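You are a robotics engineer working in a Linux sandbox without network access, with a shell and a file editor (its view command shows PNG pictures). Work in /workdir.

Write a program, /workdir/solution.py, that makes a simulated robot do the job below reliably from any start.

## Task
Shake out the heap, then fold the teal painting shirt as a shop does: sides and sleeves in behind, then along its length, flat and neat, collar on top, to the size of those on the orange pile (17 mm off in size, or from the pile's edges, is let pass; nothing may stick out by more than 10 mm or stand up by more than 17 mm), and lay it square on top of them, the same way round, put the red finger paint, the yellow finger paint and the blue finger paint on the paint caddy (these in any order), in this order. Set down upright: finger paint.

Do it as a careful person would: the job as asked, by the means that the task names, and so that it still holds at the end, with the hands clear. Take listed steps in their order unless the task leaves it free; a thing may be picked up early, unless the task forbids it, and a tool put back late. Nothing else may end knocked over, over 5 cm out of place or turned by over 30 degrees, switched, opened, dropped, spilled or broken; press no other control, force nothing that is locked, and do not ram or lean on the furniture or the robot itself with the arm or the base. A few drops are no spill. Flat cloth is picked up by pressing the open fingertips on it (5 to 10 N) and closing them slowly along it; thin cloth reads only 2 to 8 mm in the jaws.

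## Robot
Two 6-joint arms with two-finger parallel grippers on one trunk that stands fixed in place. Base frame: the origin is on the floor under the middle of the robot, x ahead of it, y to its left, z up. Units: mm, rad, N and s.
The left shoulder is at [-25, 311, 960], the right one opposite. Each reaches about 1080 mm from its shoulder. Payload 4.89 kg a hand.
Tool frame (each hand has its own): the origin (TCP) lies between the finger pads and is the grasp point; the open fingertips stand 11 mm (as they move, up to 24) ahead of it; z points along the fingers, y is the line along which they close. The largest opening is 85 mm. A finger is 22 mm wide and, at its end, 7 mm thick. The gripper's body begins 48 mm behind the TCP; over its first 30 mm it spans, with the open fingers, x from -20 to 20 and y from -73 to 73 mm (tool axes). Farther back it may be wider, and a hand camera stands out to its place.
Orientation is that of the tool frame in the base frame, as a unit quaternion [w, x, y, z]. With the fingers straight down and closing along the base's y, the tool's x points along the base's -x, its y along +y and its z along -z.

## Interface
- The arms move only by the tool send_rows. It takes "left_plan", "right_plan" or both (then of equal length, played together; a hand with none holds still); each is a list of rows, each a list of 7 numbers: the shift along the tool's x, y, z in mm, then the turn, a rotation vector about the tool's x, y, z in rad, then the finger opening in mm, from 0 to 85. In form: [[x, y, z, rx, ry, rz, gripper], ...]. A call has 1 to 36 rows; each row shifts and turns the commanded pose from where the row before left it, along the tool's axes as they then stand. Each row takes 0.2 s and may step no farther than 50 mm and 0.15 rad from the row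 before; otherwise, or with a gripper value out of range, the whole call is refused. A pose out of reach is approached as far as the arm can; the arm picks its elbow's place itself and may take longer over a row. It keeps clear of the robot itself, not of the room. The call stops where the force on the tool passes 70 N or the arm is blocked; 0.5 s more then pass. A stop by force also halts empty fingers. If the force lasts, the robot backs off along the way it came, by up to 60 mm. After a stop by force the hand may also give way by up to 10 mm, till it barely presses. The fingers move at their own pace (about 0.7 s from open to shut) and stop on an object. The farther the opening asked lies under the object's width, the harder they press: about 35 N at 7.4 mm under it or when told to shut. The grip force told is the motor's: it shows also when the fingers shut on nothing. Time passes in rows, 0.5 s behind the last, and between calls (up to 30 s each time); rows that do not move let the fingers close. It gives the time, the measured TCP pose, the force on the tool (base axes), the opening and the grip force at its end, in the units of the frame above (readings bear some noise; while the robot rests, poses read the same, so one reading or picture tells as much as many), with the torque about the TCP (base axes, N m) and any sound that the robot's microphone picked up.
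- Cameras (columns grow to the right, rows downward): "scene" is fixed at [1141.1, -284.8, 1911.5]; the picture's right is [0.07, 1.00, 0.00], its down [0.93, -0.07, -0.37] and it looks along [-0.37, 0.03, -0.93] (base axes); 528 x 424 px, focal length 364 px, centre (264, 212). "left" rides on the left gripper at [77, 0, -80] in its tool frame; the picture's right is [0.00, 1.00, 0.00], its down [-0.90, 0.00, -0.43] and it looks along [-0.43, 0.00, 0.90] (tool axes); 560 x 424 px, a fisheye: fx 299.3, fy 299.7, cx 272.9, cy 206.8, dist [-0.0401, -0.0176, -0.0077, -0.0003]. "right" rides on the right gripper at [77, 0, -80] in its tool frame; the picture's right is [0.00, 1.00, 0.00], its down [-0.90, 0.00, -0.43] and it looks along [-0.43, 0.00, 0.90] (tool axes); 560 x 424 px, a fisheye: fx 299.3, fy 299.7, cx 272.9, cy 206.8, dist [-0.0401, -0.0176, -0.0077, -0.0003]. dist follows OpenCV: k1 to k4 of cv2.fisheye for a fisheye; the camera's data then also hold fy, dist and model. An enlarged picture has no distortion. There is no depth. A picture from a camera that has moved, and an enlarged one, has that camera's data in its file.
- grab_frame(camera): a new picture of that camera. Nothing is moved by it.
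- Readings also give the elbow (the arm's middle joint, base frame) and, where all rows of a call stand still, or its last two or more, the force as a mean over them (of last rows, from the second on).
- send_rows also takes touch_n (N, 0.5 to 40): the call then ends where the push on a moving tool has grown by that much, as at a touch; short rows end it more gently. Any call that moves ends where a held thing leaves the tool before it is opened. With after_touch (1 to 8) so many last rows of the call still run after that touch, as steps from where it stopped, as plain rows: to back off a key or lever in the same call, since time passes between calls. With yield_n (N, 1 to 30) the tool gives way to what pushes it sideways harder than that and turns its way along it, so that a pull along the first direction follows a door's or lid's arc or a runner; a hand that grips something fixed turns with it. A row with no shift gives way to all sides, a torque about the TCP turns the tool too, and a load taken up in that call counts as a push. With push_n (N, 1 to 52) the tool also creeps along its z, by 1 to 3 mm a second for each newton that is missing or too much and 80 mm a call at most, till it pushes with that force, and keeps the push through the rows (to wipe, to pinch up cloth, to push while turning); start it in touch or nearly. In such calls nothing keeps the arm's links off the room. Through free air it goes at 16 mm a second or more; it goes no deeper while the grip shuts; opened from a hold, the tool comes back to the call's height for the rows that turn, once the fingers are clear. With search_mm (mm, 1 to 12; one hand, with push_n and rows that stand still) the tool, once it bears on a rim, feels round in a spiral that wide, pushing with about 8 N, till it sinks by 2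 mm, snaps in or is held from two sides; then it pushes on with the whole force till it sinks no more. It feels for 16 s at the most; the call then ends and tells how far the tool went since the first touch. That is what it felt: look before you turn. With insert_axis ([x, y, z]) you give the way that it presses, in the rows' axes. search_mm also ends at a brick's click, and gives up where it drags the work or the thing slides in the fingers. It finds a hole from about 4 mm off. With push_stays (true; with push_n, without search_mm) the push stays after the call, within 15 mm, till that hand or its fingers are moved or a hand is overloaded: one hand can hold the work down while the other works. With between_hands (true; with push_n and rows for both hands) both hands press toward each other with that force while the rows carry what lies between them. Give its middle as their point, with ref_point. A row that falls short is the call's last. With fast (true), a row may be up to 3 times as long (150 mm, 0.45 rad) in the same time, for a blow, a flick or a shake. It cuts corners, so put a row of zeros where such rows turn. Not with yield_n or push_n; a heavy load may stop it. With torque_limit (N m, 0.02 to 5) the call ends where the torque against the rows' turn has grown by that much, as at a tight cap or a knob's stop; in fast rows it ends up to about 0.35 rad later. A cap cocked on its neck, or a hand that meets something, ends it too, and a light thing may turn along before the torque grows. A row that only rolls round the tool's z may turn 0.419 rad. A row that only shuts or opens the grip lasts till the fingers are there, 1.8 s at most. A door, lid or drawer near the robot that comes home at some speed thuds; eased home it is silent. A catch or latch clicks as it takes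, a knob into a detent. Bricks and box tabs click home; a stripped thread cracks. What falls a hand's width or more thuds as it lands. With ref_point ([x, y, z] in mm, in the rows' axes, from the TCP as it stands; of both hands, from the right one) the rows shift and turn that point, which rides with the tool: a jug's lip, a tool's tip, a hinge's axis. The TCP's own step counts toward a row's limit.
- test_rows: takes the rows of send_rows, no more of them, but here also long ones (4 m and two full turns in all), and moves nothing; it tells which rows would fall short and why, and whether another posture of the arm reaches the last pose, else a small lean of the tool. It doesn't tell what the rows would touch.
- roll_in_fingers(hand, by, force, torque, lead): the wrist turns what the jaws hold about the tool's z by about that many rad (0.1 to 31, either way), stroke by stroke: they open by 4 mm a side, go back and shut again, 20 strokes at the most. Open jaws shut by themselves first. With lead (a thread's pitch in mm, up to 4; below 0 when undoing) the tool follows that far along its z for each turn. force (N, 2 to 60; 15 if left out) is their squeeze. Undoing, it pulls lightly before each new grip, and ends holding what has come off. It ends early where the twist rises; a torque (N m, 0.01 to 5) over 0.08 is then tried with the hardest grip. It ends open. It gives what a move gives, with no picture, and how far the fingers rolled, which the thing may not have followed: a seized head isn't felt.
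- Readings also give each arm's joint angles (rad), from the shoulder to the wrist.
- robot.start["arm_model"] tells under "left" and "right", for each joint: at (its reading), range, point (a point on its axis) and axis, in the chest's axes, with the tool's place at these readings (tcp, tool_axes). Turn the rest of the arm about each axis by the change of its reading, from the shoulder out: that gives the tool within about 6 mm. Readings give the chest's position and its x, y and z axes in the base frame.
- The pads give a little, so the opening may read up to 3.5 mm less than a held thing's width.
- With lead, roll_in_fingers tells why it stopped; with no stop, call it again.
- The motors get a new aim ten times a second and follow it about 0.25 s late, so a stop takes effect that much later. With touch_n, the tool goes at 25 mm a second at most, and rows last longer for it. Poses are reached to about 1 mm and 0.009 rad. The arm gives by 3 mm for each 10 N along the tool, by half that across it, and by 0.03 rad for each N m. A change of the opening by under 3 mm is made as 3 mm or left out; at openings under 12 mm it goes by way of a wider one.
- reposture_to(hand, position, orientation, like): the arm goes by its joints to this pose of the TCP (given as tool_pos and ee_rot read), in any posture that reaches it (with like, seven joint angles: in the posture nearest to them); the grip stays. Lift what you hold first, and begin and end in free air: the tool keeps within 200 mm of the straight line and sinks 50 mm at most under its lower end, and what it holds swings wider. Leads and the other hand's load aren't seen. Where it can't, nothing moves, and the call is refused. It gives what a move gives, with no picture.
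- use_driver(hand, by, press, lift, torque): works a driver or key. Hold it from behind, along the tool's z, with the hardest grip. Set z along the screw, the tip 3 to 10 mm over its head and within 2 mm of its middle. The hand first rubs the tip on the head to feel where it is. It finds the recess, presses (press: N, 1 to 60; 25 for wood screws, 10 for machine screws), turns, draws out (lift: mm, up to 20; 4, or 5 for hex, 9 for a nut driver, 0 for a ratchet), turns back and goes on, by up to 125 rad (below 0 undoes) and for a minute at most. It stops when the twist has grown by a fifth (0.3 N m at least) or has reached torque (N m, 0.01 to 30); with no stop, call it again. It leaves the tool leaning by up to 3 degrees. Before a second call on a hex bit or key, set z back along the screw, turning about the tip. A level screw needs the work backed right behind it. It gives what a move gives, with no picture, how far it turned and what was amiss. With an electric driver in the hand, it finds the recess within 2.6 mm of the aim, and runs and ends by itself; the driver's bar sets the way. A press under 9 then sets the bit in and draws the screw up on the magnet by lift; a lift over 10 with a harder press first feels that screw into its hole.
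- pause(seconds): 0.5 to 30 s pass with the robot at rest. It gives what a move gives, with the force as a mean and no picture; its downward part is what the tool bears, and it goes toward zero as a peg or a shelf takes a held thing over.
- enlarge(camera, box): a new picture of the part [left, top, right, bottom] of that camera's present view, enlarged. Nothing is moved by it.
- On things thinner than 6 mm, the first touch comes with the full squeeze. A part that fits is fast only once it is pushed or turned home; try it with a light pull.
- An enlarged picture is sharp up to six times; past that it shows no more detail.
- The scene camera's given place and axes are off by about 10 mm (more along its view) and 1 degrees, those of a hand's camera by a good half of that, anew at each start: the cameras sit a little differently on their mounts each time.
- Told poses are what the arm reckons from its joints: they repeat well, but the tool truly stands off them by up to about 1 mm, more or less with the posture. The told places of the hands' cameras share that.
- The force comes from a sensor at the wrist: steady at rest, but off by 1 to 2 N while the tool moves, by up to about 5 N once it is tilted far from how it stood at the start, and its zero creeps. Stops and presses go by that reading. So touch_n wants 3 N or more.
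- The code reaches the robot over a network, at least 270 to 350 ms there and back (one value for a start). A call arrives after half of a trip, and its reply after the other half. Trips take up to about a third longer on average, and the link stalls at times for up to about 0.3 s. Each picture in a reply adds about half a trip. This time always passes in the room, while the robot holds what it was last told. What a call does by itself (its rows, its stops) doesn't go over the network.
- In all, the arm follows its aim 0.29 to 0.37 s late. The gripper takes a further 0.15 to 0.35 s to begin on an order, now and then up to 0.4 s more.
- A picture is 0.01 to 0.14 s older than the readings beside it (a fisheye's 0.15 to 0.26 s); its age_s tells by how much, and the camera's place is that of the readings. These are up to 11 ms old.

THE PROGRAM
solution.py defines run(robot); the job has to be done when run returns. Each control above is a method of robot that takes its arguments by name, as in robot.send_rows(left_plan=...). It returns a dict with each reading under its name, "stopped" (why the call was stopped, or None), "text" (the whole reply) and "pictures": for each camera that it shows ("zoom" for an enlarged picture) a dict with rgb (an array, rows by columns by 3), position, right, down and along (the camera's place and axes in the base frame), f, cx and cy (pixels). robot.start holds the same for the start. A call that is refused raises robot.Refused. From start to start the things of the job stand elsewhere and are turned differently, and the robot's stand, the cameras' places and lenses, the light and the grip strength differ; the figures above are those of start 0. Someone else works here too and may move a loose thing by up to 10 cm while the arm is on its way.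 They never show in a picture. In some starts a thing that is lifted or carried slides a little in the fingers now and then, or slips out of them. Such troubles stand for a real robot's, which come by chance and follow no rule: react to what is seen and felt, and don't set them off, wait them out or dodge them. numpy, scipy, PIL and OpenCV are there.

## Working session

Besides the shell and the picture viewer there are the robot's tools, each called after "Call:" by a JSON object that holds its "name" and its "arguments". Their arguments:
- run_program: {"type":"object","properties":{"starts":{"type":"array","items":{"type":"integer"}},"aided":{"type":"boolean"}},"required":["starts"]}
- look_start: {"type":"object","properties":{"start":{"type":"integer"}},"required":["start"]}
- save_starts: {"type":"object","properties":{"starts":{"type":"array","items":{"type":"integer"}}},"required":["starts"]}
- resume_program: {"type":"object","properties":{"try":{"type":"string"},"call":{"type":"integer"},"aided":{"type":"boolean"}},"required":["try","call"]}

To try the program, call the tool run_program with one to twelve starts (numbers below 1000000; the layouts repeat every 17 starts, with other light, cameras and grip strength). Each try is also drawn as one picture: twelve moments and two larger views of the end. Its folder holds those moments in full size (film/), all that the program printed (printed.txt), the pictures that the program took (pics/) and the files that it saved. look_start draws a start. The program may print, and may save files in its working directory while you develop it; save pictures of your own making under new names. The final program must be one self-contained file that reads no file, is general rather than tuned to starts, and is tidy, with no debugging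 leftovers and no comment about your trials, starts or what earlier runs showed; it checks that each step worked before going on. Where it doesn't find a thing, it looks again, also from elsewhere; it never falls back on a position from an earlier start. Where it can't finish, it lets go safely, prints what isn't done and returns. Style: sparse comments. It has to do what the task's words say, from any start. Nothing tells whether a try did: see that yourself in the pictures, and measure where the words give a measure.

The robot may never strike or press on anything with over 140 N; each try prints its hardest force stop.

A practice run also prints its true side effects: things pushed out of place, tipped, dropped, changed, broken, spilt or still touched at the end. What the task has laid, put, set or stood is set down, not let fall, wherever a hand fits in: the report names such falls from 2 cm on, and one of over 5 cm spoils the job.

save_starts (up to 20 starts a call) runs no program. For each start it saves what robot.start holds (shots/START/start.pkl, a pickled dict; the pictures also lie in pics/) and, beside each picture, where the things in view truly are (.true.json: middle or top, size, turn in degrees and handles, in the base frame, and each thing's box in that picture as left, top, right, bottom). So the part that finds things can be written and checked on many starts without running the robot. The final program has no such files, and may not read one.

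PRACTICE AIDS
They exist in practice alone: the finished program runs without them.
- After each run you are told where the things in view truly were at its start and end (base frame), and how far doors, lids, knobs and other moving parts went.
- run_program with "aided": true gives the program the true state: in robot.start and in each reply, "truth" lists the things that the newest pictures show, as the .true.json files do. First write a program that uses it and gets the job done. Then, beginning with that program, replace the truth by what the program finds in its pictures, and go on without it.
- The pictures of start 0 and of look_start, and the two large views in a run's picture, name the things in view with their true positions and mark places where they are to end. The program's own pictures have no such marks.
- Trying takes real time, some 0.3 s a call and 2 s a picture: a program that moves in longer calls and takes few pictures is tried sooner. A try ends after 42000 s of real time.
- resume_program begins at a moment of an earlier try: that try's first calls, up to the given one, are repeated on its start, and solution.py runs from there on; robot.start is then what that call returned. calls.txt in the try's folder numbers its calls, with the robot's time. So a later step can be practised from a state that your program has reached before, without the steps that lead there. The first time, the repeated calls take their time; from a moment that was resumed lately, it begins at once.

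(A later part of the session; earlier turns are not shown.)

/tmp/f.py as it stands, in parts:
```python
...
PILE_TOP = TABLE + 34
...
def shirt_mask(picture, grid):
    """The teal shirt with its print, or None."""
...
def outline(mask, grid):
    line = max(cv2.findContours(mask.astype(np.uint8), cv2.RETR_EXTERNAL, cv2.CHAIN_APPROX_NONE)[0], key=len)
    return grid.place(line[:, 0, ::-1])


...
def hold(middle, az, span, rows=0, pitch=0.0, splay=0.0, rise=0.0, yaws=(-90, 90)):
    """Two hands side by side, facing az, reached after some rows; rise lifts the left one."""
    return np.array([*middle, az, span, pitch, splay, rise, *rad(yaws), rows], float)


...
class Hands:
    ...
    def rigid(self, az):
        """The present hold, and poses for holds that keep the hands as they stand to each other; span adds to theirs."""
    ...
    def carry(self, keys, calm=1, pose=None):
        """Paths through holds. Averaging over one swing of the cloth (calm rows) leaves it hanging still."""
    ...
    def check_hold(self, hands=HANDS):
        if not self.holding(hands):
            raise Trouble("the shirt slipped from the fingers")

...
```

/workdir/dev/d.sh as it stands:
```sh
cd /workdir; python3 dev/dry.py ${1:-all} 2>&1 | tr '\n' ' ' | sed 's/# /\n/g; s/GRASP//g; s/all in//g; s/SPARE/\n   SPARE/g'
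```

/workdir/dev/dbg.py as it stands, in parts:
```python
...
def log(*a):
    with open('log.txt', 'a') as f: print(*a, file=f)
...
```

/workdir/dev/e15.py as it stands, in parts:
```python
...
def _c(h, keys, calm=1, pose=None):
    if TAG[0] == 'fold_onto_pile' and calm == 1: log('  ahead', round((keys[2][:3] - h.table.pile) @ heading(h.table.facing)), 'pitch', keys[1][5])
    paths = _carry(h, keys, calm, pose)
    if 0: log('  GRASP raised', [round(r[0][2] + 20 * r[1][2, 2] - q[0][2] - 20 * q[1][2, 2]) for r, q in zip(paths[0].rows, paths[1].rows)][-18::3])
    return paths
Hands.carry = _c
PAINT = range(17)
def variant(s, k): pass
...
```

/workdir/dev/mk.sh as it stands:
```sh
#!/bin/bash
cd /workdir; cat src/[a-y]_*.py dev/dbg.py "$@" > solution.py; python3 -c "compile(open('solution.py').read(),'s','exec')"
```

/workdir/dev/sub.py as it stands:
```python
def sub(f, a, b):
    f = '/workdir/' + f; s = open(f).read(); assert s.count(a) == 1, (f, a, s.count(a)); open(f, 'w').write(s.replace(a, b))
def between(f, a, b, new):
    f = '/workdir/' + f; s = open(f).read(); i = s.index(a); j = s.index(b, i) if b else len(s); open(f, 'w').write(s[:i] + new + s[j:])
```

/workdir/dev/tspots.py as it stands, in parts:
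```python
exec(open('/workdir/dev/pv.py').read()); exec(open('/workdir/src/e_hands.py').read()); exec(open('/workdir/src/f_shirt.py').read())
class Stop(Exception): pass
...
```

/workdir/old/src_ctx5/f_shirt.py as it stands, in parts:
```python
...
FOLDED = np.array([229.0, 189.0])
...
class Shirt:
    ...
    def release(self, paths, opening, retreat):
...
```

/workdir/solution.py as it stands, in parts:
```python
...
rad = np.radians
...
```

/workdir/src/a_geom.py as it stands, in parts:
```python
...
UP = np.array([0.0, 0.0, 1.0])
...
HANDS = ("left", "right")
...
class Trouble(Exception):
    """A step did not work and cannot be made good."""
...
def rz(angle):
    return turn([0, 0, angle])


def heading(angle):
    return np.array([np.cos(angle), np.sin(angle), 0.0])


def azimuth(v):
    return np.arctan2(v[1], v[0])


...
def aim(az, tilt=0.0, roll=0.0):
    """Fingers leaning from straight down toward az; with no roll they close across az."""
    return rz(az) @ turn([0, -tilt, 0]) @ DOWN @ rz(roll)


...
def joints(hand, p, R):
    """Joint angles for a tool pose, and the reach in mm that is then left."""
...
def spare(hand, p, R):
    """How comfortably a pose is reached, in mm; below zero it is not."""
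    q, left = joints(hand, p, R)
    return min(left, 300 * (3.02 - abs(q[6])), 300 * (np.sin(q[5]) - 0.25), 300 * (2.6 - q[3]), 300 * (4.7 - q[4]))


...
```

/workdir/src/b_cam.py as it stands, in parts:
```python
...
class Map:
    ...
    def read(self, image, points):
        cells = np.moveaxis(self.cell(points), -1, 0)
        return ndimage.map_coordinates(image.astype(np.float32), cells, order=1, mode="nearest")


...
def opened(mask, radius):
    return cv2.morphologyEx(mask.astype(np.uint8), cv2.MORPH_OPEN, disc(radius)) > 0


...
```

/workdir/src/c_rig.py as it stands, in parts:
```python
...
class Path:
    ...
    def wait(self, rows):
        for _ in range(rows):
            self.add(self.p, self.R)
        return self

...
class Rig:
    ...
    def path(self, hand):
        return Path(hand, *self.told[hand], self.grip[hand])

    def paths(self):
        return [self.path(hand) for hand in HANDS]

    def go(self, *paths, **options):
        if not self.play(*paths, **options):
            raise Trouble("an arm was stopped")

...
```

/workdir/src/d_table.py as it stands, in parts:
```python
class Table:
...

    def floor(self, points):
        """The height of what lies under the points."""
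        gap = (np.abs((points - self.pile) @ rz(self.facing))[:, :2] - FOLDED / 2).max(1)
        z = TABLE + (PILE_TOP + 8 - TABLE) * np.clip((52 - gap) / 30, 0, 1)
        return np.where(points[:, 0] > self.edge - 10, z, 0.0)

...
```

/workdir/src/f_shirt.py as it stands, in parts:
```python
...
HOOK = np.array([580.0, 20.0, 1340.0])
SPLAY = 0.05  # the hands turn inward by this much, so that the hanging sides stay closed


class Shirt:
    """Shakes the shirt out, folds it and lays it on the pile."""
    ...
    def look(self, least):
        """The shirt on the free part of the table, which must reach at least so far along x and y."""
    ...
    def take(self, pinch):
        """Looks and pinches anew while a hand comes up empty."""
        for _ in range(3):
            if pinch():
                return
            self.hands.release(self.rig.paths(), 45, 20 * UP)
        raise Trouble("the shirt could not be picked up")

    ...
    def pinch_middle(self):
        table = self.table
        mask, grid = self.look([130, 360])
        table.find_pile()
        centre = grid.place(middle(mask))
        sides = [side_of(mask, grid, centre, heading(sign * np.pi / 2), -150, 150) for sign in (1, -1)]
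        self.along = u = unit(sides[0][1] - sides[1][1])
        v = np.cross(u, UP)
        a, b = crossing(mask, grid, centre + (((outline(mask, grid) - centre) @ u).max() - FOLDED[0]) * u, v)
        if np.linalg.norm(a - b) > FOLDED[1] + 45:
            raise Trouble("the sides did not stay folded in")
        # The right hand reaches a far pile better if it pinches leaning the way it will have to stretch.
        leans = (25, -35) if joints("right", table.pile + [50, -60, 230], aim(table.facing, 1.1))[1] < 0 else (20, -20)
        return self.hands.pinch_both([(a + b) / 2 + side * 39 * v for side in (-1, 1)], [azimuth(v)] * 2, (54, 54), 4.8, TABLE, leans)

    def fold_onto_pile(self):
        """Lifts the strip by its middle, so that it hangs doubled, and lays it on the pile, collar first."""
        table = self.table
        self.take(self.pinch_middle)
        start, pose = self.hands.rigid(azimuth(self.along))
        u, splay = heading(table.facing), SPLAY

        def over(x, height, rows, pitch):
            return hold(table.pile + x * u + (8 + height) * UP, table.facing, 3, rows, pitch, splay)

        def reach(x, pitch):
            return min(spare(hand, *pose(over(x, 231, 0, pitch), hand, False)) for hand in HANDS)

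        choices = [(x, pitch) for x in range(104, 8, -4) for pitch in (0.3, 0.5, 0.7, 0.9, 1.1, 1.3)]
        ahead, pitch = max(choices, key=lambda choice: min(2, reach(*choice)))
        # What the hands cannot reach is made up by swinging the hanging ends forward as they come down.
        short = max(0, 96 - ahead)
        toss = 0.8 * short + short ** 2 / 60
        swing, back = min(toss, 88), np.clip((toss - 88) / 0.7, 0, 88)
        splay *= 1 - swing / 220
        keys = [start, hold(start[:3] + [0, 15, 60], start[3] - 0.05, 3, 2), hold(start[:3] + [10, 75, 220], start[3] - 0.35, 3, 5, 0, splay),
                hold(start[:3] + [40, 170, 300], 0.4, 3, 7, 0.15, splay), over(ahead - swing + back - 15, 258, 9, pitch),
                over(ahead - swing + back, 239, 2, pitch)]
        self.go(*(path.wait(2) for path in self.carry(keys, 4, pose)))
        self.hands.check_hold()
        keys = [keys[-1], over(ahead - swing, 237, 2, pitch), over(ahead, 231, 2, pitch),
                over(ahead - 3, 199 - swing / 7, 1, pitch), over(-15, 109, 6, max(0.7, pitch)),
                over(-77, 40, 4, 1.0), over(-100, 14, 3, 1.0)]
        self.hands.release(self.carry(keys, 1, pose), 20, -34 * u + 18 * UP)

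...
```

View /workdir/pics/st.png

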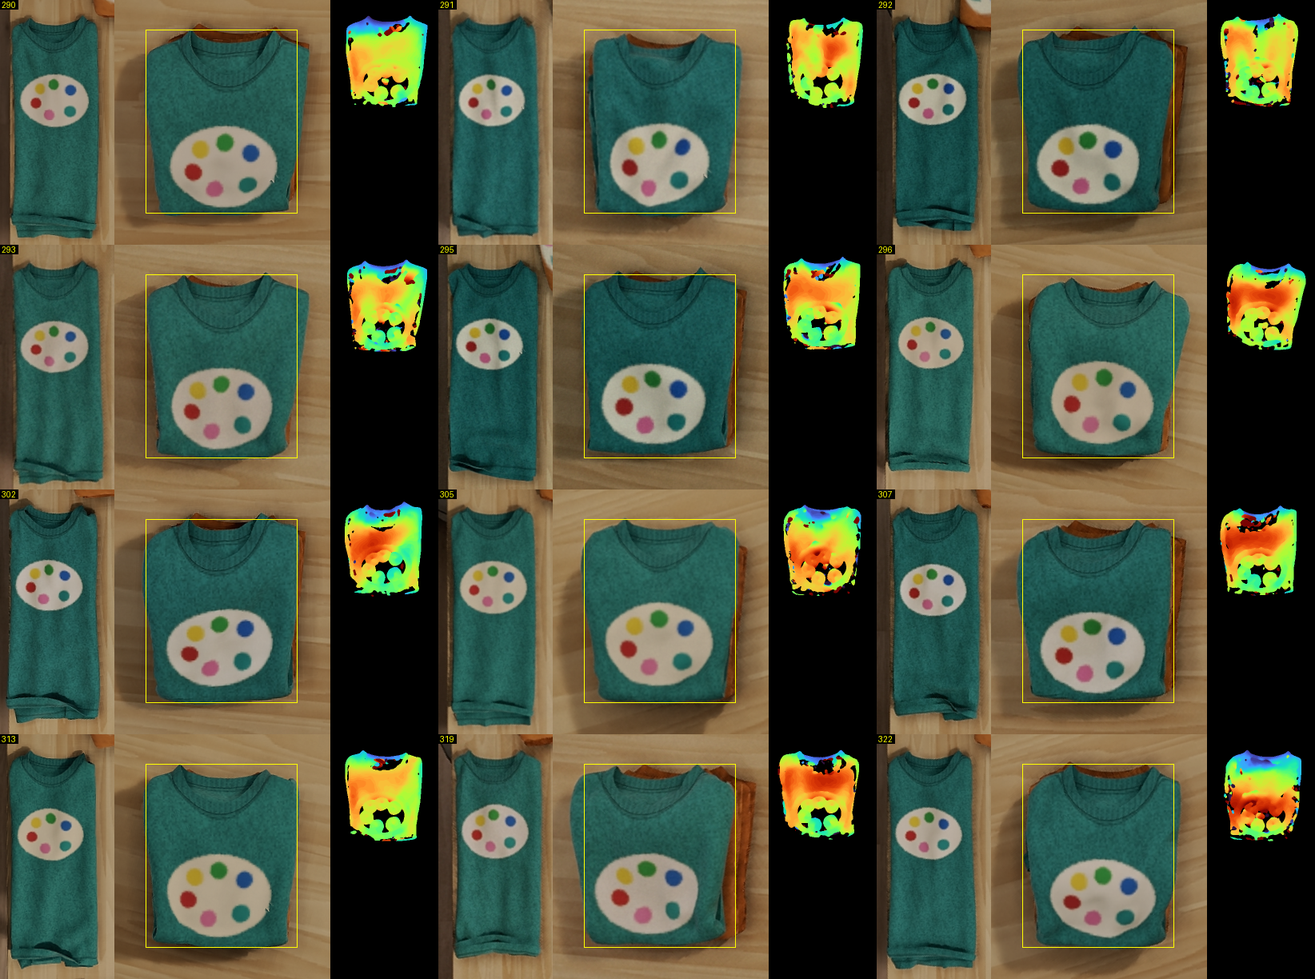

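```bash
cd /workdir; cp -r src old/src_035; python3 dev/an.py 32,33,34,35 - 0.3 > /tmp/an.txt; python3 - <<'E'
import re, glob, numpy as np
rows=[]
for l in open('/tmp/an.txt'):
    m=re.match(r'(\d+) .*w \[(\d+),.*h0h1t2t3n \[.*,(\d+)\].* (\d+)/(-\d+) (\d+)/(-\d+) (\d+)/(-\d+) tips',l)
    if not m: continue
    s,w,n,l0,r0,l1,r1,l2,r2=map(int,m.groups())
    L=open(glob.glob(f'/workdir/runs/03[2-5]_start{s}/log.txt')[0]).read()
    a=re.findall(r'ahead (-?\d+) pitch ([\d.]+)',L)[0]; sp=re.findall(r'spots.*',L)[-1]
    t=re.findall(r"'az', (-?\d+), 'tilt', (\d+)",sp)
    rows.append((s%17,int(a[0]),float(a[1]),n-w/2,(l2+r2)/2,(l0+r0)/2,t))
for k in sorted(set(r[0] for r in rows)):
    R=[r for r in rows if r[0]==k]; print(k,[r[1] for r in R],[r[2] for r in R],'skew',[r[4] for r in R],'near',[r[5] for r in R], R[-1][6])
A=np.array([[1,r[1]<96,r[3]] for r in rows],float); y=np.array([r[4] for r in rows])
for cols in ([0],[0,1],[0,2],[0,1,2]):
    c=np.linalg.lstsq(A[:,cols],y,rcond=None)[0]; print(cols,c.round(2),(y-A[:,cols]@c).std().round(1))
E
```

```text
0 [104, 104, 104] [0.5, 0.5, 0.5] skew [3.5, -0.5, 3.5] near [4.0, 3.0, -1.0] [('0', '30'), ('0', '25')]
1 [64, 64, 68, 64, 64] [1.1, 1.1, 1.1, 1.1, 1.1] skew [7.0, -7.5, -2.0, -6.0, 5.0] near [4.5, 1.5, 3.5, -1.0, 2.0] [('0', '25'), ('0', '30')]
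2 [96, 84, 92, 92] [1.3, 1.1, 1.1, 1.1] skew [-7.5, -1.5, -4.0, -9.0] near [2.5, 1.5, 4.5, -0.5] [('0', '25'), ('0', '30')]
3 [104, 104, 104] [0.9, 1.3, 1.1] skew [5.5, 3.0, 3.5] near [2.0, 4.0, 7.0] [('-10', '40'), ('0', '20')]
4 [64, 52, 64, 64] [1.1, 1.1, 1.1, 1.1] skew [-0.5, -9.0, -3.5, -7.0] near [2.5, 3.5, 4.0, 0.0] [('1', '25'), ('1', '30')]
5 [104, 104] [0.5, 0.5] skew [5.5, -2.0] near [-1.0, 0.0] [('-25', '40'), ('0', '20')]
6 [104, 104, 104] [0.5, 0.5, 0.5] skew [-4.0, 5.0, 1.5] near [3.0, -0.5, 2.5] [('-1', '35'), ('-1', '20')]
7 [68, 60, 64] [1.3, 1.1, 1.1] skew [2.5, -14.5, 1.0] near [0.0, 1.0, 2.0] [('0', '25'), ('0', '30')]
8 [104] [0.5] skew [-4.5] near [1.0] [('2', '35'), ('2', '35')]
9 [104, 104, 104] [0.9, 1.1, 0.9] skew [1.0, 10.0, 2.5] near [4.0, 6.0, 1.5] [('-3', '25'), ('-3', '30')]
10 [104] [0.5] skew [10.5] near [6.0] [('0', '25'), ('0', '30')]
11 [104, 104] [0.5, 0.5] skew [5.0, 2.5] near [-2.0, 5.5] [('-2', '25'), ('-2', '30')]
12 [104, 104] [0.3, 0.3] skew [5.5, 2.0] near [4.0, 1.5] [('-1', '30'), ('-1', '25')]
13 [76, 76, 76, 76, 76] [1.1, 1.1, 1.1, 1.1, 1.1] skew [-12.5, -16.5, -8.0, 1.5, 10.0] near [5.5, -0.5, 2.5, -2.5, 6.5] [('0', '30'), ('0', '25')]
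14 [104] [0.5] skew [2.0] near [0.5] [('0', '25'), ('0', '30')]
15 [104] [1.1] skew [-7.5] near [-1.5] [('0', '40'), ('0', '30')]
16 [40, 32, 40, 32] [1.1, 1.1, 1.1, 1.1] skew [-11.0, -9.0, 1.0, -7.0] near [-2.0, -3.5, -2.5, -3.0] [('1', '30'), ('1', '25')]
[0] [-1.16] 6.5
[0, 1] [ 2.   -6.19] 5.7
[0, 2] [-1.82 -0.44] 5.6
[0, 1, 2] [ 0.15 -3.47 -0.3 ] 5.4
```

```bash
cd /workdir; python3 - <<'E'
exec(open('/workdir/dev/sub.py').read())
f='src/f_shirt.py'
sub(f, '''SPLAY = 0.05  # the hands turn inward by this much, so that the hanging sides stay closed\n''', '')
sub(f, '''        leans = (25, -35) if joints("right", table.pile + [50, -60, 230], aim(table.facing, 1.1))[1] < 0 else (20, -20)
''', '''        leans = (25, -35) if table.pile_is_far() else (20, -20)
''')
sub('src/d_table.py', '''    def floor(self, points):''', '''    def pile_is_far(self):
        return joints("right", self.pile + [50, -60, 230], aim(self.facing, 1.1))[1] < 0

    def floor(self, points):''')
between(f, "    def fold_onto_pile(self):", None, '''    def lay_on_pile(self, lift, pose, aside, splay):
        """Lifts the doubled strip and lays it down collar first, that much aside; gives the holds that lift it again."""
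        table = self.table

        def over(x, height, rows, pitch):
            place = table.pile + rz(table.facing) @ [x, aside * min(1, (height - 14) / 180), 8 + height]
            return hold(place, table.facing, 3, rows, pitch, splay)

        def reach(x, pitch):
            return min(spare(hand, *pose(over(x, 231, 0, pitch), hand, False)) for hand in HANDS)

        choices = [(x, pitch) for x in range(104, 8, -4) for pitch in (0.3, 0.5, 0.7, 0.9, 1.1, 1.3)]
        ahead, pitch = max(choices, key=lambda choice: min(2, reach(*choice)))
        # What the hands cannot reach is made up by swinging the hanging ends forward as they come down.
        short = max(0, 96 - ahead)
        toss = 0.8 * short + short ** 2 / 60
        swing, back = min(toss, 88), np.clip((toss - 88) / 0.7, 0, 88)
        keys = lift + [over(ahead - swing + back - 15, 258, 9, pitch), over(ahead - swing + back, 239, 2, pitch)]
        self.go(*(path.wait(2) for path in self.carry(keys, 4, pose)))
        self.hands.check_hold()
        keys = [keys[-1], over(ahead - swing, 237, 2, pitch), over(ahead, 231, 2, pitch),
                over(ahead - 3, 199 - swing / 7, 1, pitch), over(-15, 109, 6, max(0.7, pitch)),
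                over(-77, 40, 4, 1.0), over(-100, 14, 3, 1.0)]
        self.go(*(path.wait(1) for path in self.carry(keys, 1, pose)))
        return [keys[-1], over(-77, 50, 2, 1.0), over(-15, 125, 4, max(0.7, pitch)), over(ahead - 20, 225, 5, pitch)]

    def on_pile(self):
        """The shirt's outline in the pile's axes."""
        table = self.table
        picture, grid = table.look(table.pile, 220, PILE_TOP + 24)
        mask = shirt_mask(picture, grid)
        if mask is None:
            raise Trouble("the shirt is not on the pile")
        return ((outline(opened(mask, 4), grid) - table.pile) @ rz(table.facing))[:, :2]

    def fold_onto_pile(self):
        """Lifts the strip by its middle, so that it hangs doubled, and lays it on the pile; anew if its shoulders are off."""
        self.take(self.pinch_middle)
        start, pose = self.hands.rigid(azimuth(self.along))
        # Turning the hands toward each other (splay) keeps the hanging sides closed; too much of it pleats them.
        aside, splay = (4, 0.04) if self.table.pile_is_far() else (-2, 0.05)
        lift = [start, hold(start[:3] + [0, 15, 60], start[3] - 0.05, 3, 2), hold(start[:3] + [10, 75, 220], start[3] - 0.35, 3, 5, 0, splay),
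                hold(start[:3] + [40, 170, 300], 0.4, 3, 7, 0.15, splay)]
        for allowed in self.ALLOWED:
            lift = self.lay_on_pile(lift, pose, aside, splay)
            rim = self.on_pile()
            shoulders = rim[np.abs(rim[:, 0] - 65) < 20, 1]
            left, right = shoulders.max(initial=-FOLDED[1] / 2), shoulders.min(initial=FOLDED[1] / 2)
            skew, wide = (left + right) / 2, left - right - FOLDED[1]
            if abs(skew) + abs(wide) / 2 < allowed:
                break
            aside, splay = aside - np.clip(skew, -20, 20), splay + np.clip(wide, -20, 20) / 600
        self.hands.release(self.rig.paths(), 20, -34 * heading(self.table.facing) + 18 * UP)

    def check_on_pile(self):
        rim = self.on_pile()
        size, off = np.ptp(rim, axis=0), np.abs(np.abs([rim.min(0), rim.max(0)]) - FOLDED / 2).max()
        print(f"The folded shirt measures {size[0]:.0f} x {size[1]:.0f} mm and lies within {off:.0f} mm of the pile's edges.")
        if off > 50:
            raise Trouble("the shirt does not lie square on the pile")
        if max(off, *np.abs(size - FOLDED)) > 17:
            print("That is not as neat as was asked.")


''')
E
cat > dev/e16.py <<'E'
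Shirt.ALLOWED = (0, 13, 99)
_on = Shirt.on_pile
def _o(s):
    old = TAG[0]; TAG[0] = 'laid'; rim = _on(s); TAG[0] = old; y = rim[np.abs(rim[:, 0] - 65) < 20, 1]
    log('  LAID', round(y.max()), round(y.min()), 'far', round(rim[:, 0].max()), 'top', getattr(s.rig, 'truth', {}).get('top_z')); return rim
Shirt.on_pile = _o
_lay = Shirt.lay_on_pile
def _l(s, lift, pose, aside, splay): log('  LAY', round(aside), round(splay, 3)); return _lay(s, lift, pose, aside, splay)
Shirt.lay_on_pile = _l
E
cat dev/hook.py; sed -n 1,60p dev/dry.py
```

```text
calibrate = lambda *a: None
dump = lambda: None
_fe = find_edge
find_edge = lambda p, y: 591 if _fe(p, y) < 615 else 641
_fp = footprint
footprint = lambda pics, grid: _fp(pics[:1], grid)
_az = rad([-135, -90, -45, 15][LAYOUT % 4])
hanging_ends = lambda *a: np.array([HOOK + [8, 0, -480] + 65 * heading(_az), HOOK + [8, 0, -500] - 40 * heading(_az)])
Shirt.check_on_pile = lambda s: None
def _fake(sh, least):
    s = sh.table
    grid = Map([s.edge + 190, s.right - 170], [260, 350], 744); x, y = grid.points[..., 0] - s.edge, grid.points[..., 1]
    if TAG[0] == 'turn_over': yc = max(s.right - 185, -375); m = (x > 35) & (x < 330) & (abs(y - yc) < 165)
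    elif TAG[0] == 'fold_sides': yc = max(s.right - 180, -330 + 0.9 * (s.edge - 590)); m = (x > 35 + 0.6 * abs(abs(y - yc) - 55)) & (x < 335) & (abs(y - yc) < 162)
    else: top = LEFTY[0] + 46; m = (x > 12) & (x < 179) & (y < top) & (y > top - 435)
    return m, grid
Shirt.look = _fake
_rel = Hands.release; LEFTY = [0]
def _r(s, paths, *a): LEFTY[0] = paths[0].p[1] + 20 * paths[0].R[1, 2]; _rel(s, paths, *a)
Hands.release = _r
_P = dict(zip(PAINT_HUES, [(np.array(t['centre']), UP if t['tilt'] < 45 else heading(np.pi)) for t in F.things if t['name'] == 'finger paint']))
_C = [(at(t['centre'], 776), rad(t['yaw'])) for t in F.things if 'caddy' in t['name']][0]
find_pot = lambda p, c, *a: _P[c]
find_caddy = lambda *a: _C
_sd = Paints.set_down
def _set(s, c, g):
    _sd(s, c, g); _P[c] = at(s.rig.told['right'][0], 780), UP; log('GRASP', c, np.degrees(g[:2]).round())
Paints.set_down = _set

_rg = Hands.rigid
def _rigid(h, az):
    st, pose = _rg(h, az); log('GRASP tilts', [round(np.degrees(np.arccos(-R[2, 2] * .9999))) for p, R in h.rig.told.values()]); return st, pose
Hands.rigid = _rigid
"""Dry run of solution.py against a fake robot that follows the rows, with made-up shirt masks."""
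import sys, pickle, json, os, numpy as np
from scipy.spatial.transform import Rotation as Ro
src = open('/workdir/solution.py').read()
class Fake:
    class Refused(Exception): pass
    def __init__(f, s):
        f.start = pickle.load(open(f'/workdir/shots/{s}/start.pkl', 'rb')); f.st = dict(f.start); f.t = 0; f.st.pop('pictures')
        f.things = json.load(open(f'/workdir/shots/{s}/pics/000_scene.true.json'))['things']; f.st['stopped'] = None
    def send_rows(f, fast=False, touch_n=None, **k):
        for h in ('left', 'right'):
            if h + '_plan' not in k: continue
            w, x, y, z = f.st[h + '_ee_rot']; R = Ro.from_quat([x, y, z, w]); p = np.array(f.st[h + '_tool_pos']); rows = k[h + '_plan']; assert len(rows) <= 36
            for i, r in enumerate(rows):
                if np.linalg.norm(r[:3]) > 50 * (3 if fast else 1) or np.linalg.norm(r[3:6]) > .15 * (3 if fast else 1): print('TOO LONG', h, i, np.round(r, 2), 't', f.t)
                p = p + R.apply(r[:3]); R = R * Ro.from_rotvec(r[3:6])
            x, y, z, w = R.as_quat(); f.st[h + '_ee_rot'] = [w, x, y, z]; f.st[h + '_tool_pos'] = list(p); f.st[h + '_opening'] = 41 if rows[-1][6] == 37 else max(5.4, rows[-1][6]); f.st[h + '_force'] = [0, 0, 9 * (p[2] < 770)]
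        f.t += .2 * len(rows) + 1.2; f.st['time'] = round(f.t, 1); return dict(f.st)
    def grab_frame(f, camera): return dict(f.st, pictures={camera: f.start['pictures'][camera]})
    def enlarge(f, camera, box): return dict(f.st, pictures={'zoom': f.start['pictures'][camera]})
    def pause(f, seconds): return dict(f.st)
os.makedirs('/tmp/dry', exist_ok=True); os.chdir('/tmp/dry')
for s in (range(17) if sys.argv[1] == 'all' else map(int, sys.argv[1].split(','))):
    open('log.txt', 'w').close(); g = {}; exec(src, g); F = Fake(s); g['F'] = F; g['LAYOUT'] = s; exec(open('/workdir/dev/hook.py').read(), g); g['run'](F)
    print('#', s, 't', round(F.t), ''.join('\n' + l[:170].rstrip() for l in open('log.txt') if len(sys.argv) > 2 or any(w in l for w in ('SPARE', 'SHORT', 'TROUBLE', 'GRASP', 'ahead'))))
```

```bash
cd /workdir; cat >> dev/hook.py <<'E'
_n = [0]
def _onp(s):
    _n[0] += 1; log('GRASP far', s.table.pile_is_far()) if _n[0] == 1 else 0
    return np.array([[65, 94.5], [65, -94.5]]) + [0, -14 * (_n[0] == 1)]
Shirt.on_pile = _onp
E
sed -i "s/    if TAG\[0\] == 'fold_onto_pile' and calm == 1: log/    if TAG[0] == 'fold_onto_pile' and calm == 1: log/" dev/e15.py; dev/mk.sh dev/e15.py dev/e16.py; dev/d.sh | cut -c1-150 | sed 's/blue.*//'
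```

```text
0 t 257   tilts [25, 30]   ahead 104 pitch 0.5  far False   ahead 104 pitch 0.5  
1 t 258   tilts [25, 30]   ahead 60 pitch 1.1  far True   ahead 48 pitch 1.1  
2 t 257   tilts [25, 30]   ahead 96 pitch 1.1  far False   ahead 92 pitch 1.1  
3 t 259     
   SPARE gap fold_sides -12 3 / 21 [705, -343, 808] [925, -382, 809]  tilts [40, 20]   ahead 96 pitch 1.1    
   SPARE table fold_onto_pile left 76 17 / 19  far False   ahead 100 pitch 1.1    
   SPARE table fold_onto_pile left 76 17 / 19    
   SPARE table fold_onto_pile left 76 0 / 34  
4 t 259   tilts [25, 30]   ahead 88 pitch 1.1  far False   ahead 80 pitch 1.1  
5 t 267   tilts [45, 20]   ahead 104 pitch 0.5  far False   ahead 104 pitch 0.3  
6 t 257   tilts [40, 20]   ahead 104 pitch 0.5    
   SPARE table fold_onto_pile left 70 17 / 19  far False    
   SPARE table fold_onto_pile left 74 0 / 27   ahead 104 pitch 0.5    
   SPARE table fold_onto_pile left 70 17 / 19    
   SPARE table fold_onto_pile left 70 0 / 32  
7 t 261   tilts [25, 30]   ahead 52 pitch 1.1  far False   ahead 48 pitch 1.1  
8 t 257   tilts [25, 30]   ahead 104 pitch 0.5  far False   ahead 104 pitch 0.5  
9 t 255   tilts [25, 30]   ahead 104 pitch 0.7  far False   ahead 104 pitch 0.7  
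10 t 251   tilts [25, 30]   ahead 104 pitch 0.7  far False   ahead 104 pitch 0.9  
11 t 260   tilts [30, 25]   ahead 104 pitch 0.5  far False   ahead 104 pitch 0.5  
12 t 258   tilts [30, 25]   ahead 104 pitch 0.3  far False   ahead 104 pitch 0.3  
13 t 260   tilts [25, 30]   ahead 60 pitch 1.1  far True   ahead 52 pitch 1.1  
14 t 257   tilts [25, 30]   ahead 104 pitch 0.5  far False   ahead 104 pitch 0.5  
15 t 255   tilts [25, 30]   ahead 104 pitch 1.1  far False   ahead 100 pitch 1.1  
16 t 256   tilts [30, 25]   ahead 40 pitch 1.1  far True   ahead 20 pitch 1.1  
```

```bash
cd /workdir; python3 - <<'E'
import glob,re
exec(open('/workdir/solution.py').read().split('import time, pickle')[0])
seen={}
for f in sorted(glob.glob('runs/03[2-5]_*/log.txt')):
    L=open(f).read(); m=re.search(r'pile \[(\d+), (-?\d+), \d+\] (-?[\d.]+)',L); a=re.search(r'ahead (\d+)',L)
    if m and a:
        x,y,d=map(float,m.groups()); seen.setdefault(int(re.search(r'start(\d+)',f)[1])%17,[]).append((round(joints("right", np.array([x,y,774]) + [50, -60, 230], aim(rad(d), 1.1))[1]), int(a[1])))
for k in sorted(seen): print(k, seen[k])
E
```

```text
0 [(131, 104), (131, 104), (132, 104)]
1 [(-23, 64), (-21, 64), (-22, 68), (-21, 64), (-23, 64)]
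2 [(18, 96), (17, 84), (17, 92), (19, 92)]
3 [(134, 104), (134, 104), (135, 104)]
4 [(3, 64), (4, 52), (4, 64), (5, 64)]
5 [(227, 104), (228, 104)]
6 [(164, 104), (163, 104), (164, 104)]
7 [(18, 68), (16, 60), (17, 64)]
8 [(116, 104)]
9 [(62, 104), (62, 104), (61, 104)]
10 [(25, 104)]
11 [(159, 104), (158, 104)]
12 [(163, 104), (165, 104)]
13 [(-2, 76), (0, 76), (-2, 76), (0, 76), (-2, 76)]
14 [(54, 104)]
15 [(24, 104)]
16 [(-85, 40), (-84, 32), (-86, 40), (-84, 32)]
```

```bash
cd /workdir; python3 - <<'E'
exec(open('/workdir/dev/sub.py').read())
f='src/f_shirt.py'
sub(f, 'if table.pile_is_far() else (20, -20)', 'if table.reach_left() < 0 else (20, -20)')
sub(f, '(4, 0.04) if self.table.pile_is_far() else', '(4, 0.04) if self.table.reach_left() < 20 else')
sub('src/d_table.py', '''    def pile_is_far(self):
        return joints("right", self.pile + [50, -60, 230], aim(self.facing, 1.1))[1] < 0
''', '''    def reach_left(self):
        """How much reach the right hand has left over the pile's far half."""
        return joints("right", self.pile + [50, -60, 230], aim(self.facing, 1.1))[1]
''')
sub('dev/hook.py', 's.table.pile_is_far()', 'round(s.table.reach_left())')
E
dev/mk.sh dev/e15.py dev/e16.py; dev/d.sh 4,16 | cut -c1-150 | sed 's/blue.*//'; sed -i 's/^PAINT = range(17)/PAINT = ()/' dev/e15.py; dev/mk.sh dev/e15.py dev/e16.py; grep -n "^PAINT =" solution.py
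```

```text
4 t 259   tilts [25, 30]   ahead 88 pitch 1.1  far 22   ahead 80 pitch 1.1  
16 t 256   tilts [30, 25]   ahead 40 pitch 1.1  far -75   ahead 20 pitch 1.1  
1494:PAINT = ()
```

```bash
cd /workdir; sed -i 's/^PAINT = ()/PAINT = range(17)/' dev/e15.py; dev/mk.sh dev/e15.py dev/e16.py; grep -n "^PAINT =" solution.py
```

```text
1494:PAINT = range(17)
```

Call:
{"name": "run_program", "arguments": {"starts": [323,324,325,327,328,330,333,336,338,339,353,356], "aided": true}}

```text
start 323: the program ran to its end; ended at 357 s after 144 calls; force stops 0; side effects: none; picture: runs/036_start323/film.png
truly, at the start (base frame, mm): teal painting shirt middle [737.0, 237.0, 772.0], its own corners (two of the hem, then the upper outer ends) [[652.0, 223.0, 742.0], [729.0, 241.0, 741.0], [783.0, 137.0, 741.0], [681.0, 311.0, 741.0]], the middle of its top edge [826.0, 207.0, 742.0], 21% lying open; finger paint middle [767.0, -667.0, 772.0], turned -73.0 degrees; paint caddy middle [957.0, -681.0, 761.0], turned 20.0 degrees; finger paint middle [787.0, -749.0, 772.0], turned -73.0 degrees; finger paint middle [666.0, -760.0, 769.0], turned -111.0 degrees; folded painting shirt middle [891.0, -37.0, 771.0], turned -90.0 degrees
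truly, at the end (base frame, mm): teal painting shirt middle [889.0, -38.0, 797.0], its own corners (two of the hem, then the upper outer ends) [[973.0, -3.0, 808.0], [984.0, -88.0, 786.0], [960.0, -11.0, 799.0], [935.0, -88.0, 807.0]], the middle of its top edge [990.0, -47.0, 784.0], 26% lying open; finger paint middle [977.0, -644.0, 777.0], turned -61.0 degrees; paint caddy middle [958.0, -681.0, 761.0], turned 20.0 degrees; finger paint middle [944.0, -714.0, 777.0], turned -77.0 degrees; finger paint middle [1007.0, -698.0, 777.0], turned -154.0 degrees; paint board middle [817.0, -695.0, 743.0], turned -73.0 degrees; folded painting shirt middle [892.0, -37.0, 771.0], turned -90.0 degrees
The folded shirt measures 223 x 197 mm and lies within 14 mm of the pile's edges.

start 324: the program ran to its end; ended at 341 s after 133 calls; force stops 0; side effects: none; picture: runs/036_start324/film.png
truly, at the start (base frame, mm): teal painting shirt middle [866.0, 495.0, 772.0], its own corners (two of the hem, then the upper outer ends) [[781.0, 479.0, 742.0], [858.0, 499.0, 741.0], [914.0, 396.0, 741.0], [809.0, 568.0, 741.0]], the middle of its top edge [956.0, 467.0, 742.0], 20% lying open; finger paint middle [833.0, -443.0, 772.0], turned -97.0 degrees; paint caddy middle [1002.0, -512.0, 761.0], turned -17.0 degrees; finger paint middle [825.0, -535.0, 772.0], turned -80.0 degrees; finger paint middle [757.0, -474.0, 772.0], turned -97.0 degrees; folded painting shirt middle [926.0, 199.0, 771.0], turned -89.0 degrees; folded painting shirt middle [937.0, 191.0, 750.0], turned -92.0 degrees; paint board middle [868.0, -489.0, 743.0], turned -97.0 degrees
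truly, at the end (base frame, mm): teal painting shirt middle [919.0, 200.0, 796.0], its own corners (two of the hem, then the upper outer ends) [[1002.0, 235.0, 785.0], [994.0, 177.0, 789.0], [968.0, 215.0, 787.0], [978.0, 175.0, 800.0]], the middle of its top edge [1029.0, 204.0, 783.0], 28% lying open; finger paint middle [970.0, -531.0, 777.0], turned -99.0 degrees; paint caddy middle [1002.0, -512.0, 761.0], turned -17.0 degrees; finger paint middle [1018.0, -550.0, 777.0], turned -82.0 degrees; finger paint middle [1040.0, -495.0, 777.0], turned -96.0 degrees; paint board middle [868.0, -489.0, 743.0], turned -97.0 degrees; folded painting shirt middle [926.0, 199.0, 771.0], turned -89.0 degrees; folded painting shirt middle [937.0, 191.0, 750.0], turned -92.0 degrees
The folded shirt measures 230 x 209 mm and lies within 12 mm of the pile's edges.
That is not as neat as was asked.

start 325: the program ran to its end; ended at 326 s after 130 calls; force stops 0; side effects: none; picture: runs/036_start325/film.png
truly, at the start (base frame, mm): teal painting shirt middle [747.0, 443.0, 772.0], its own corners (two of the hem, then the upper outer ends) [[660.0, 436.0, 742.0], [739.0, 448.0, 741.0], [785.0, 340.0, 741.0], [697.0, 522.0, 741.0]], the middle of its top edge [833.0, 407.0, 742.0], 21% lying open; finger paint middle [770.0, -502.0, 772.0], turned -99.0 degrees; paint caddy middle [947.0, -587.0, 761.0], turned -26.0 degrees; finger paint middle [768.0, -584.0, 772.0], turned 72.0 degrees; finger paint middle [692.0, -531.0, 772.0], turned -99.0 degrees; folded painting shirt middle [907.0, 173.0, 771.0], turned -84.0 degrees
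truly, at the end (base frame, mm): teal painting shirt middle [902.0, 176.0, 798.0], its own corners (two of the hem, then the upper outer ends) [[982.0, 232.0, 793.0], [983.0, 182.0, 795.0], [945.0, 198.0, 802.0], [951.0, 129.0, 808.0]], the middle of its top edge [1001.0, 188.0, 783.0], 26% lying open; finger paint middle [939.0, -551.0, 778.0], turned -98.0 degrees; paint caddy middle [949.0, -588.0, 761.0], turned -26.0 degrees; finger paint middle [991.0, -578.0, 774.0], turned 76.0 degrees; finger paint middle [966.0, -622.0, 775.0], turned -97.0 degrees; paint board middle [803.0, -550.0, 743.0], turned -99.0 degrees
The folded shirt measures 225 x 195 mm and lies within 4 mm of the pile's edges.

start 327: the program ran to its end; ended at 399 s after 139 calls; force stops 0; side effects: none; picture: runs/036_start327/film.png
truly, at the start (base frame, mm): teal painting shirt middle [735.0, 435.0, 772.0], its own corners (two of the hem, then the upper outer ends) [[650.0, 420.0, 742.0], [727.0, 438.0, 741.0], [783.0, 335.0, 741.0], [678.0, 509.0, 741.0]], the middle of its top edge [824.0, 406.0, 742.0], 21% lying open; finger paint middle [741.0, -501.0, 772.0], turned -84.0 degrees; paint caddy middle [944.0, -533.0, 760.0], turned 70.0 degrees; finger paint middle [744.0, -585.0, 772.0], turned -84.0 degrees; finger paint middle [673.0, -548.0, 772.0], turned -84.0 degrees; paint board middle [785.0, -539.0, 743.0], turned -84.0 degrees
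truly, at the end (base frame, mm): teal painting shirt middle [910.0, 182.0, 796.0], its own corners (two of the hem, then the upper outer ends) [[985.0, 234.0, 792.0], [997.0, 183.0, 790.0], [961.0, 218.0, 789.0], [982.0, 163.0, 803.0]], the middle of its top edge [1017.0, 199.0, 783.0], 27% lying open; finger paint middle [970.0, -509.0, 775.0], turned -82.0 degrees; paint caddy middle [944.0, -533.0, 760.0], turned 70.0 degrees; finger paint middle [744.0, -585.0, 772.0], turned -84.0 degrees; finger paint middle [949.0, -563.0, 776.0], turned -77.0 degrees; paint board middle [785.0, -539.0, 743.0], turned -84.0 degrees
The folded shirt measures 224 x 206 mm and lies within 12 mm of the pile's edges.

start 328: the program ran to its end; ended at 334 s after 132 calls; force stops 0; side effects: none; picture: runs/036_start328/film.png
truly, at the start (base frame, mm): teal painting shirt middle [789.0, 138.0, 772.0], its own corners (two of the hem, then the upper outer ends) [[702.0, 131.0, 742.0], [781.0, 143.0, 741.0], [828.0, 35.0, 741.0], [738.0, 217.0, 741.0]], the middle of its top edge [876.0, 103.0, 742.0], 21% lying open; finger paint middle [776.0, -796.0, 772.0], turned -80.0 degrees; paint caddy middle [929.0, -868.0, 761.0], turned -69.0 degrees; finger paint middle [773.0, -866.0, 772.0], turned -163.0 degrees; finger paint middle [595.0, -793.0, 759.0], turned 88.0 degrees
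truly, at the end (base frame, mm): teal painting shirt middle [834.0, -136.0, 796.0], its own corners (two of the hem, then the upper outer ends) [[892.0, -83.0, 802.0], [933.0, -143.0, 789.0], [888.0, -121.0, 791.0], [898.0, -137.0, 805.0]], the middle of its top edge [916.0, -85.0, 785.0], 27% lying open; finger paint middle [945.0, -832.0, 777.0], turned -110.0 degrees; paint caddy middle [929.0, -868.0, 761.0], turned -69.0 degrees; finger paint middle [914.0, -905.0, 777.0], turned 153.0 degrees; finger paint middle [966.0, -887.0, 777.0], turned -77.0 degrees; paint board middle [796.0, -838.0, 743.0], turned -97.0 degrees; folded painting shirt middle [837.0, -131.0, 771.0], turned -61.0 degrees; folded painting shirt middle [849.0, -136.0, 750.0], turned -64.0 degrees
The folded shirt measures 225 x 203 mm and lies within 8 mm of the pile's edges.

start 330: the program ran to its end; ended at 363 s after 140 calls; force stops 0; side effects: none; picture: runs/036_start330/film.png
truly, at the start (base frame, mm): teal painting shirt middle [791.0, 491.0, 772.0], its own corners (two of the hem, then the upper outer ends) [[707.0, 469.0, 742.0], [783.0, 494.0, 741.0], [847.0, 396.0, 741.0], [728.0, 560.0, 741.0]], the middle of its top edge [883.0, 470.0, 742.0], 20% lying open; finger paint middle [820.0, -420.0, 772.0], turned 118.0 degrees; paint caddy middle [992.0, -460.0, 761.0], turned -66.0 degrees; finger paint middle [828.0, -525.0, 772.0], turned 102.0 degrees; finger paint middle [718.0, -490.0, 772.0], turned 100.0 degrees; paint board middle [861.0, -464.0, 743.0], turned -75.0 degrees
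truly, at the end (base frame, mm): teal painting shirt middle [890.0, 205.0, 797.0], its own corners (two of the hem, then the upper outer ends) [[938.0, 271.0, 792.0], [966.0, 213.0, 794.0], [938.0, 238.0, 797.0], [971.0, 208.0, 796.0]], the middle of its top edge [1000.0, 229.0, 783.0], 29% lying open; finger paint middle [1031.0, -473.0, 777.0], turned 116.0 degrees; paint caddy middle [992.0, -460.0, 761.0], turned -66.0 degrees; finger paint middle [1008.0, -423.0, 777.0], turned 116.0 degrees; finger paint middle [978.0, -496.0, 777.0], turned 104.0 degrees; paint board middle [861.0, -464.0, 743.0], turned -75.0 degrees; folded painting shirt middle [901.0, 204.0, 771.0], turned -76.0 degrees; folded painting shirt middle [915.0, 205.0, 750.0], turned -79.0 degrees
The folded shirt measures 232 x 218 mm and lies within 15 mm of the pile's edges.
That is not as neat as was asked.

start 333: the program ran to its end; ended at 329 s after 132 calls; force stops 0; side effects: none; picture: runs/036_start333/film.png
truly, at the start (base frame, mm): teal painting shirt middle [850.0, 389.0, 772.0], its own corners (two of the hem, then the upper outer ends) [[765.0, 371.0, 742.0], [841.0, 392.0, 741.0], [901.0, 291.0, 741.0], [790.0, 461.0, 741.0]], the middle of its top edge [940.0, 363.0, 742.0], 21% lying open; finger paint middle [819.0, -537.0, 772.0], turned -110.0 degrees; paint caddy middle [911.0, -600.0, 761.0], turned -121.0 degrees; finger paint middle [786.0, -614.0, 772.0], turned -110.0 degrees; finger paint middle [699.0, -552.0, 772.0], turned 154.0 degrees
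truly, at the end (base frame, mm): teal painting shirt middle [890.0, 130.0, 798.0], its own corners (two of the hem, then the upper outer ends) [[970.0, 175.0, 801.0], [955.0, 75.0, 797.0], [947.0, 157.0, 804.0], [944.0, 84.0, 805.0]], the middle of its top edge [995.0, 111.0, 783.0], 27% lying open; finger paint middle [905.0, -561.0, 777.0], turned -111.0 degrees; paint caddy middle [911.0, -600.0, 761.0], turned -121.0 degrees; finger paint middle [922.0, -639.0, 777.0], turned -145.0 degrees; finger paint middle [950.0, -588.0, 777.0], turned 156.0 degrees; paint board middle [843.0, -590.0, 743.0], turned -110.0 degrees; folded painting shirt middle [895.0, 125.0, 771.0], turned -100.0 degrees; folded painting shirt middle [904.0, 110.0, 750.0], turned -103.0 degrees
The folded shirt measures 231 x 196 mm and lies within 8 mm of the pile's edges.

start 336: the program ran to its end; ended at 341 s after 136 calls; force stops 0; side effects: none; picture: runs/036_start336/film.png
truly, at the start (base frame, mm): teal painting shirt middle [854.0, 490.0, 772.0], its own corners (two of the hem, then the upper outer ends) [[768.0, 479.0, 742.0], [846.0, 494.0, 741.0], [897.0, 388.0, 741.0], [801.0, 566.0, 741.0]], the middle of its top edge [942.0, 457.0, 742.0], 20% lying open; finger paint middle [808.0, -417.0, 772.0], turned -67.0 degrees; paint caddy middle [1007.0, -501.0, 759.0], turned 119.0 degrees; finger paint middle [836.0, -497.0, 772.0], turned -67.0 degrees; finger paint middle [758.0, -482.0, 772.0], turned -67.0 degrees; folded painting shirt middle [883.0, 233.0, 771.0], turned -85.0 degrees; folded painting shirt middle [897.0, 229.0, 750.0], turned -87.0 degrees; paint board middle [861.0, -441.0, 743.0], turned -67.0 degrees
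truly, at the end (base frame, mm): teal painting shirt middle [880.0, 235.0, 796.0], its own corners (two of the hem, then the upper outer ends) [[941.0, 285.0, 791.0], [951.0, 238.0, 788.0], [934.0, 258.0, 785.0], [950.0, 212.0, 800.0]], the middle of its top edge [989.0, 247.0, 783.0], 29% lying open; finger paint middle [1017.0, -459.0, 777.0], turned -76.0 degrees; paint caddy middle [1007.0, -501.0, 759.0], turned 119.0 degrees; finger paint middle [1003.0, -543.0, 773.0], turned -93.0 degrees; finger paint middle [1050.0, -520.0, 773.0], turned -67.0 degrees; paint board middle [861.0, -441.0, 743.0], turned -67.0 degrees; folded painting shirt middle [883.0, 233.0, 771.0], turned -85.0 degrees; folded painting shirt middle [898.0, 229.0, 750.0], turned -87.0 degrees
The folded shirt measures 235 x 214 mm and lies within 15 mm of the pile's edges.
That is not as neat as was asked.

start 338: the program ran to its end; ended at 357 s after 134 calls; force stops 0; side effects: none; picture: runs/036_start338/film.png
truly, at the start (base frame, mm): teal painting shirt middle [824.0, 398.0, 772.0], its own corners (two of the hem, then the upper outer ends) [[738.0, 386.0, 742.0], [816.0, 403.0, 741.0], [869.0, 298.0, 741.0], [769.0, 474.0, 741.0]], the middle of its top edge [913.0, 368.0, 742.0], 21% lying open; finger paint middle [788.0, -582.0, 772.0], turned -61.0 degrees; paint caddy middle [913.0, -561.0, 761.0], turned -61.0 degrees; finger paint middle [819.0, -640.0, 772.0], turned -115.0 degrees; finger paint middle [744.0, -651.0, 772.0], turned -61.0 degrees; paint board middle [843.0, -599.0, 743.0], turned -61.0 degrees
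truly, at the end (base frame, mm): teal painting shirt middle [917.0, 116.0, 795.0], its own corners (two of the hem, then the upper outer ends) [[1005.0, 157.0, 799.0], [1005.0, 103.0, 803.0], [962.0, 150.0, 800.0], [979.0, 79.0, 804.0]], the middle of its top edge [1019.0, 103.0, 789.0], 27% lying open; finger paint middle [923.0, -525.0, 777.0], turned -59.0 degrees; paint caddy middle [913.0, -561.0, 761.0], turned -61.0 degrees; finger paint middle [903.0, -599.0, 777.0], turned -116.0 degrees; finger paint middle [951.0, -574.0, 777.0], turned -91.0 degrees; paint board middle [843.0, -599.0, 743.0], turned -61.0 degrees; folded painting shirt middle [925.0, 113.0, 771.0], turned -92.0 degrees; folded painting shirt middle [936.0, 103.0, 750.0], turned -94.0 degrees
The folded shirt measures 223 x 202 mm and lies within 13 mm of the pile's edges.

start 339: the program ran to its end; ended at 353 s after 139 calls; force stops 0; side effects: none; picture: runs/036_start339/film.png
truly, at the start (base frame, mm): teal painting shirt middle [788.0, 496.0, 772.0], its own corners (two of the hem, then the upper outer ends) [[703.0, 483.0, 742.0], [780.0, 500.0, 741.0], [833.0, 395.0, 741.0], [733.0, 571.0, 741.0]], the middle of its top edge [877.0, 465.0, 742.0], 20% lying open; finger paint middle [869.0, -434.0, 772.0], turned -81.0 degrees; paint caddy middle [958.0, -512.0, 761.0], turned -107.0 degrees; finger paint middle [826.0, -516.0, 772.0], turned -107.0 degrees; finger paint middle [751.0, -435.0, 772.0], turned -127.0 degrees; paint board middle [881.0, -489.0, 743.0], turned -107.0 degrees
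truly, at the end (base frame, mm): teal painting shirt middle [927.0, 225.0, 800.0], its own corners (two of the hem, then the upper outer ends) [[983.0, 239.0, 787.0], [992.0, 189.0, 789.0], [956.0, 234.0, 791.0], [979.0, 183.0, 793.0]], the middle of its top edge [1035.0, 200.0, 783.0], 28% lying open; finger paint middle [925.0, -533.0, 777.0], turned -79.0 degrees; paint caddy middle [958.0, -512.0, 761.0], turned -107.0 degrees; finger paint middle [994.0, -491.0, 777.0], turned -103.0 degrees; finger paint middle [975.0, -548.0, 777.0], turned -114.0 degrees; paint board middle [881.0, -489.0, 743.0], turned -107.0 degrees; folded painting shirt middle [945.0, 218.0, 771.0], turned -106.0 degrees
The folded shirt measures 225 x 218 mm and lies within 17 mm of the pile's edges.
That is not as neat as was asked.

start 353: the program ran to its end; ended at 373 s after 146 calls; force stops 0; side effects: none; picture: runs/036_start353/film.png
truly, at the start (base frame, mm): teal painting shirt middle [854.0, 490.0, 772.0], its own corners (two of the hem, then the upper outer ends) [[768.0, 479.0, 742.0], [846.0, 494.0, 741.0], [897.0, 388.0, 741.0], [801.0, 566.0, 741.0]], the middle of its top edge [942.0, 457.0, 742.0], 20% lying open; finger paint middle [808.0, -417.0, 772.0], turned -67.0 degrees; paint caddy middle [1007.0, -501.0, 759.0], turned 119.0 degrees; finger paint middle [836.0, -497.0, 772.0], turned -67.0 degrees; finger paint middle [758.0, -482.0, 772.0], turned -67.0 degrees; paint board middle [861.0, -441.0, 743.0], turned -67.0 degrees
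truly, at the end (base frame, mm): teal painting shirt middle [879.0, 237.0, 797.0], its own corners (two of the hem, then the upper outer ends) [[957.0, 297.0, 804.0], [965.0, 231.0, 789.0], [932.0, 262.0, 800.0], [943.0, 206.0, 810.0]], the middle of its top edge [981.0, 244.0, 783.0], 27% lying open; finger paint middle [974.0, -492.0, 776.0], turned -9.0 degrees; paint caddy middle [1007.0, -501.0, 759.0], turned 119.0 degrees; finger paint middle [998.0, -540.0, 773.0], turned -57.0 degrees; finger paint middle [1038.0, -499.0, 774.0], turned -64.0 degrees; paint board middle [861.0, -440.0, 743.0], turned -67.0 degrees; folded painting shirt middle [883.0, 233.0, 771.0], turned -84.0 degrees; folded painting shirt middle [896.0, 230.0, 750.0], turned -87.0 degrees
The folded shirt measures 219 x 207 mm and lies within 10 mm of the pile's edges.
That is not as neat as was asked.

start 356: the program ran to its end; ended at 327 s after 129 calls; force stops 0; side effects: none; picture: runs/036_start356/film.png
truly, at the start (base frame, mm): teal painting shirt middle [788.0, 496.0, 772.0], its own corners (two of the hem, then the upper outer ends) [[703.0, 483.0, 742.0], [780.0, 500.0, 741.0], [833.0, 395.0, 741.0], [733.0, 571.0, 741.0]], the middle of its top edge [877.0, 465.0, 742.0], 20% lying open; finger paint middle [869.0, -434.0, 772.0], turned -81.0 degrees; paint caddy middle [958.0, -512.0, 761.0], turned -107.0 degrees; finger paint middle [826.0, -516.0, 772.0], turned -107.0 degrees; finger paint middle [751.0, -435.0, 772.0], turned -127.0 degrees
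truly, at the end (base frame, mm): teal painting shirt middle [937.0, 220.0, 798.0], its own corners (two of the hem, then the upper outer ends) [[1017.0, 245.0, 783.0], [999.0, 189.0, 787.0], [995.0, 230.0, 783.0], [999.0, 185.0, 791.0]], the middle of its top edge [1044.0, 187.0, 783.0], 28% lying open; finger paint middle [924.0, -534.0, 777.0], turned -92.0 degrees; paint caddy middle [958.0, -512.0, 761.0], turned -107.0 degrees; finger paint middle [991.0, -495.0, 777.0], turned -104.0 degrees; finger paint middle [975.0, -549.0, 777.0], turned -136.0 degrees; paint board middle [881.0, -489.0, 743.0], turned -107.0 degrees; folded painting shirt middle [946.0, 218.0, 771.0], turned -106.0 degrees
The folded shirt measures 233 x 210 mm and lies within 11 mm of the pile's edges.
That is not as neat as was asked.
```

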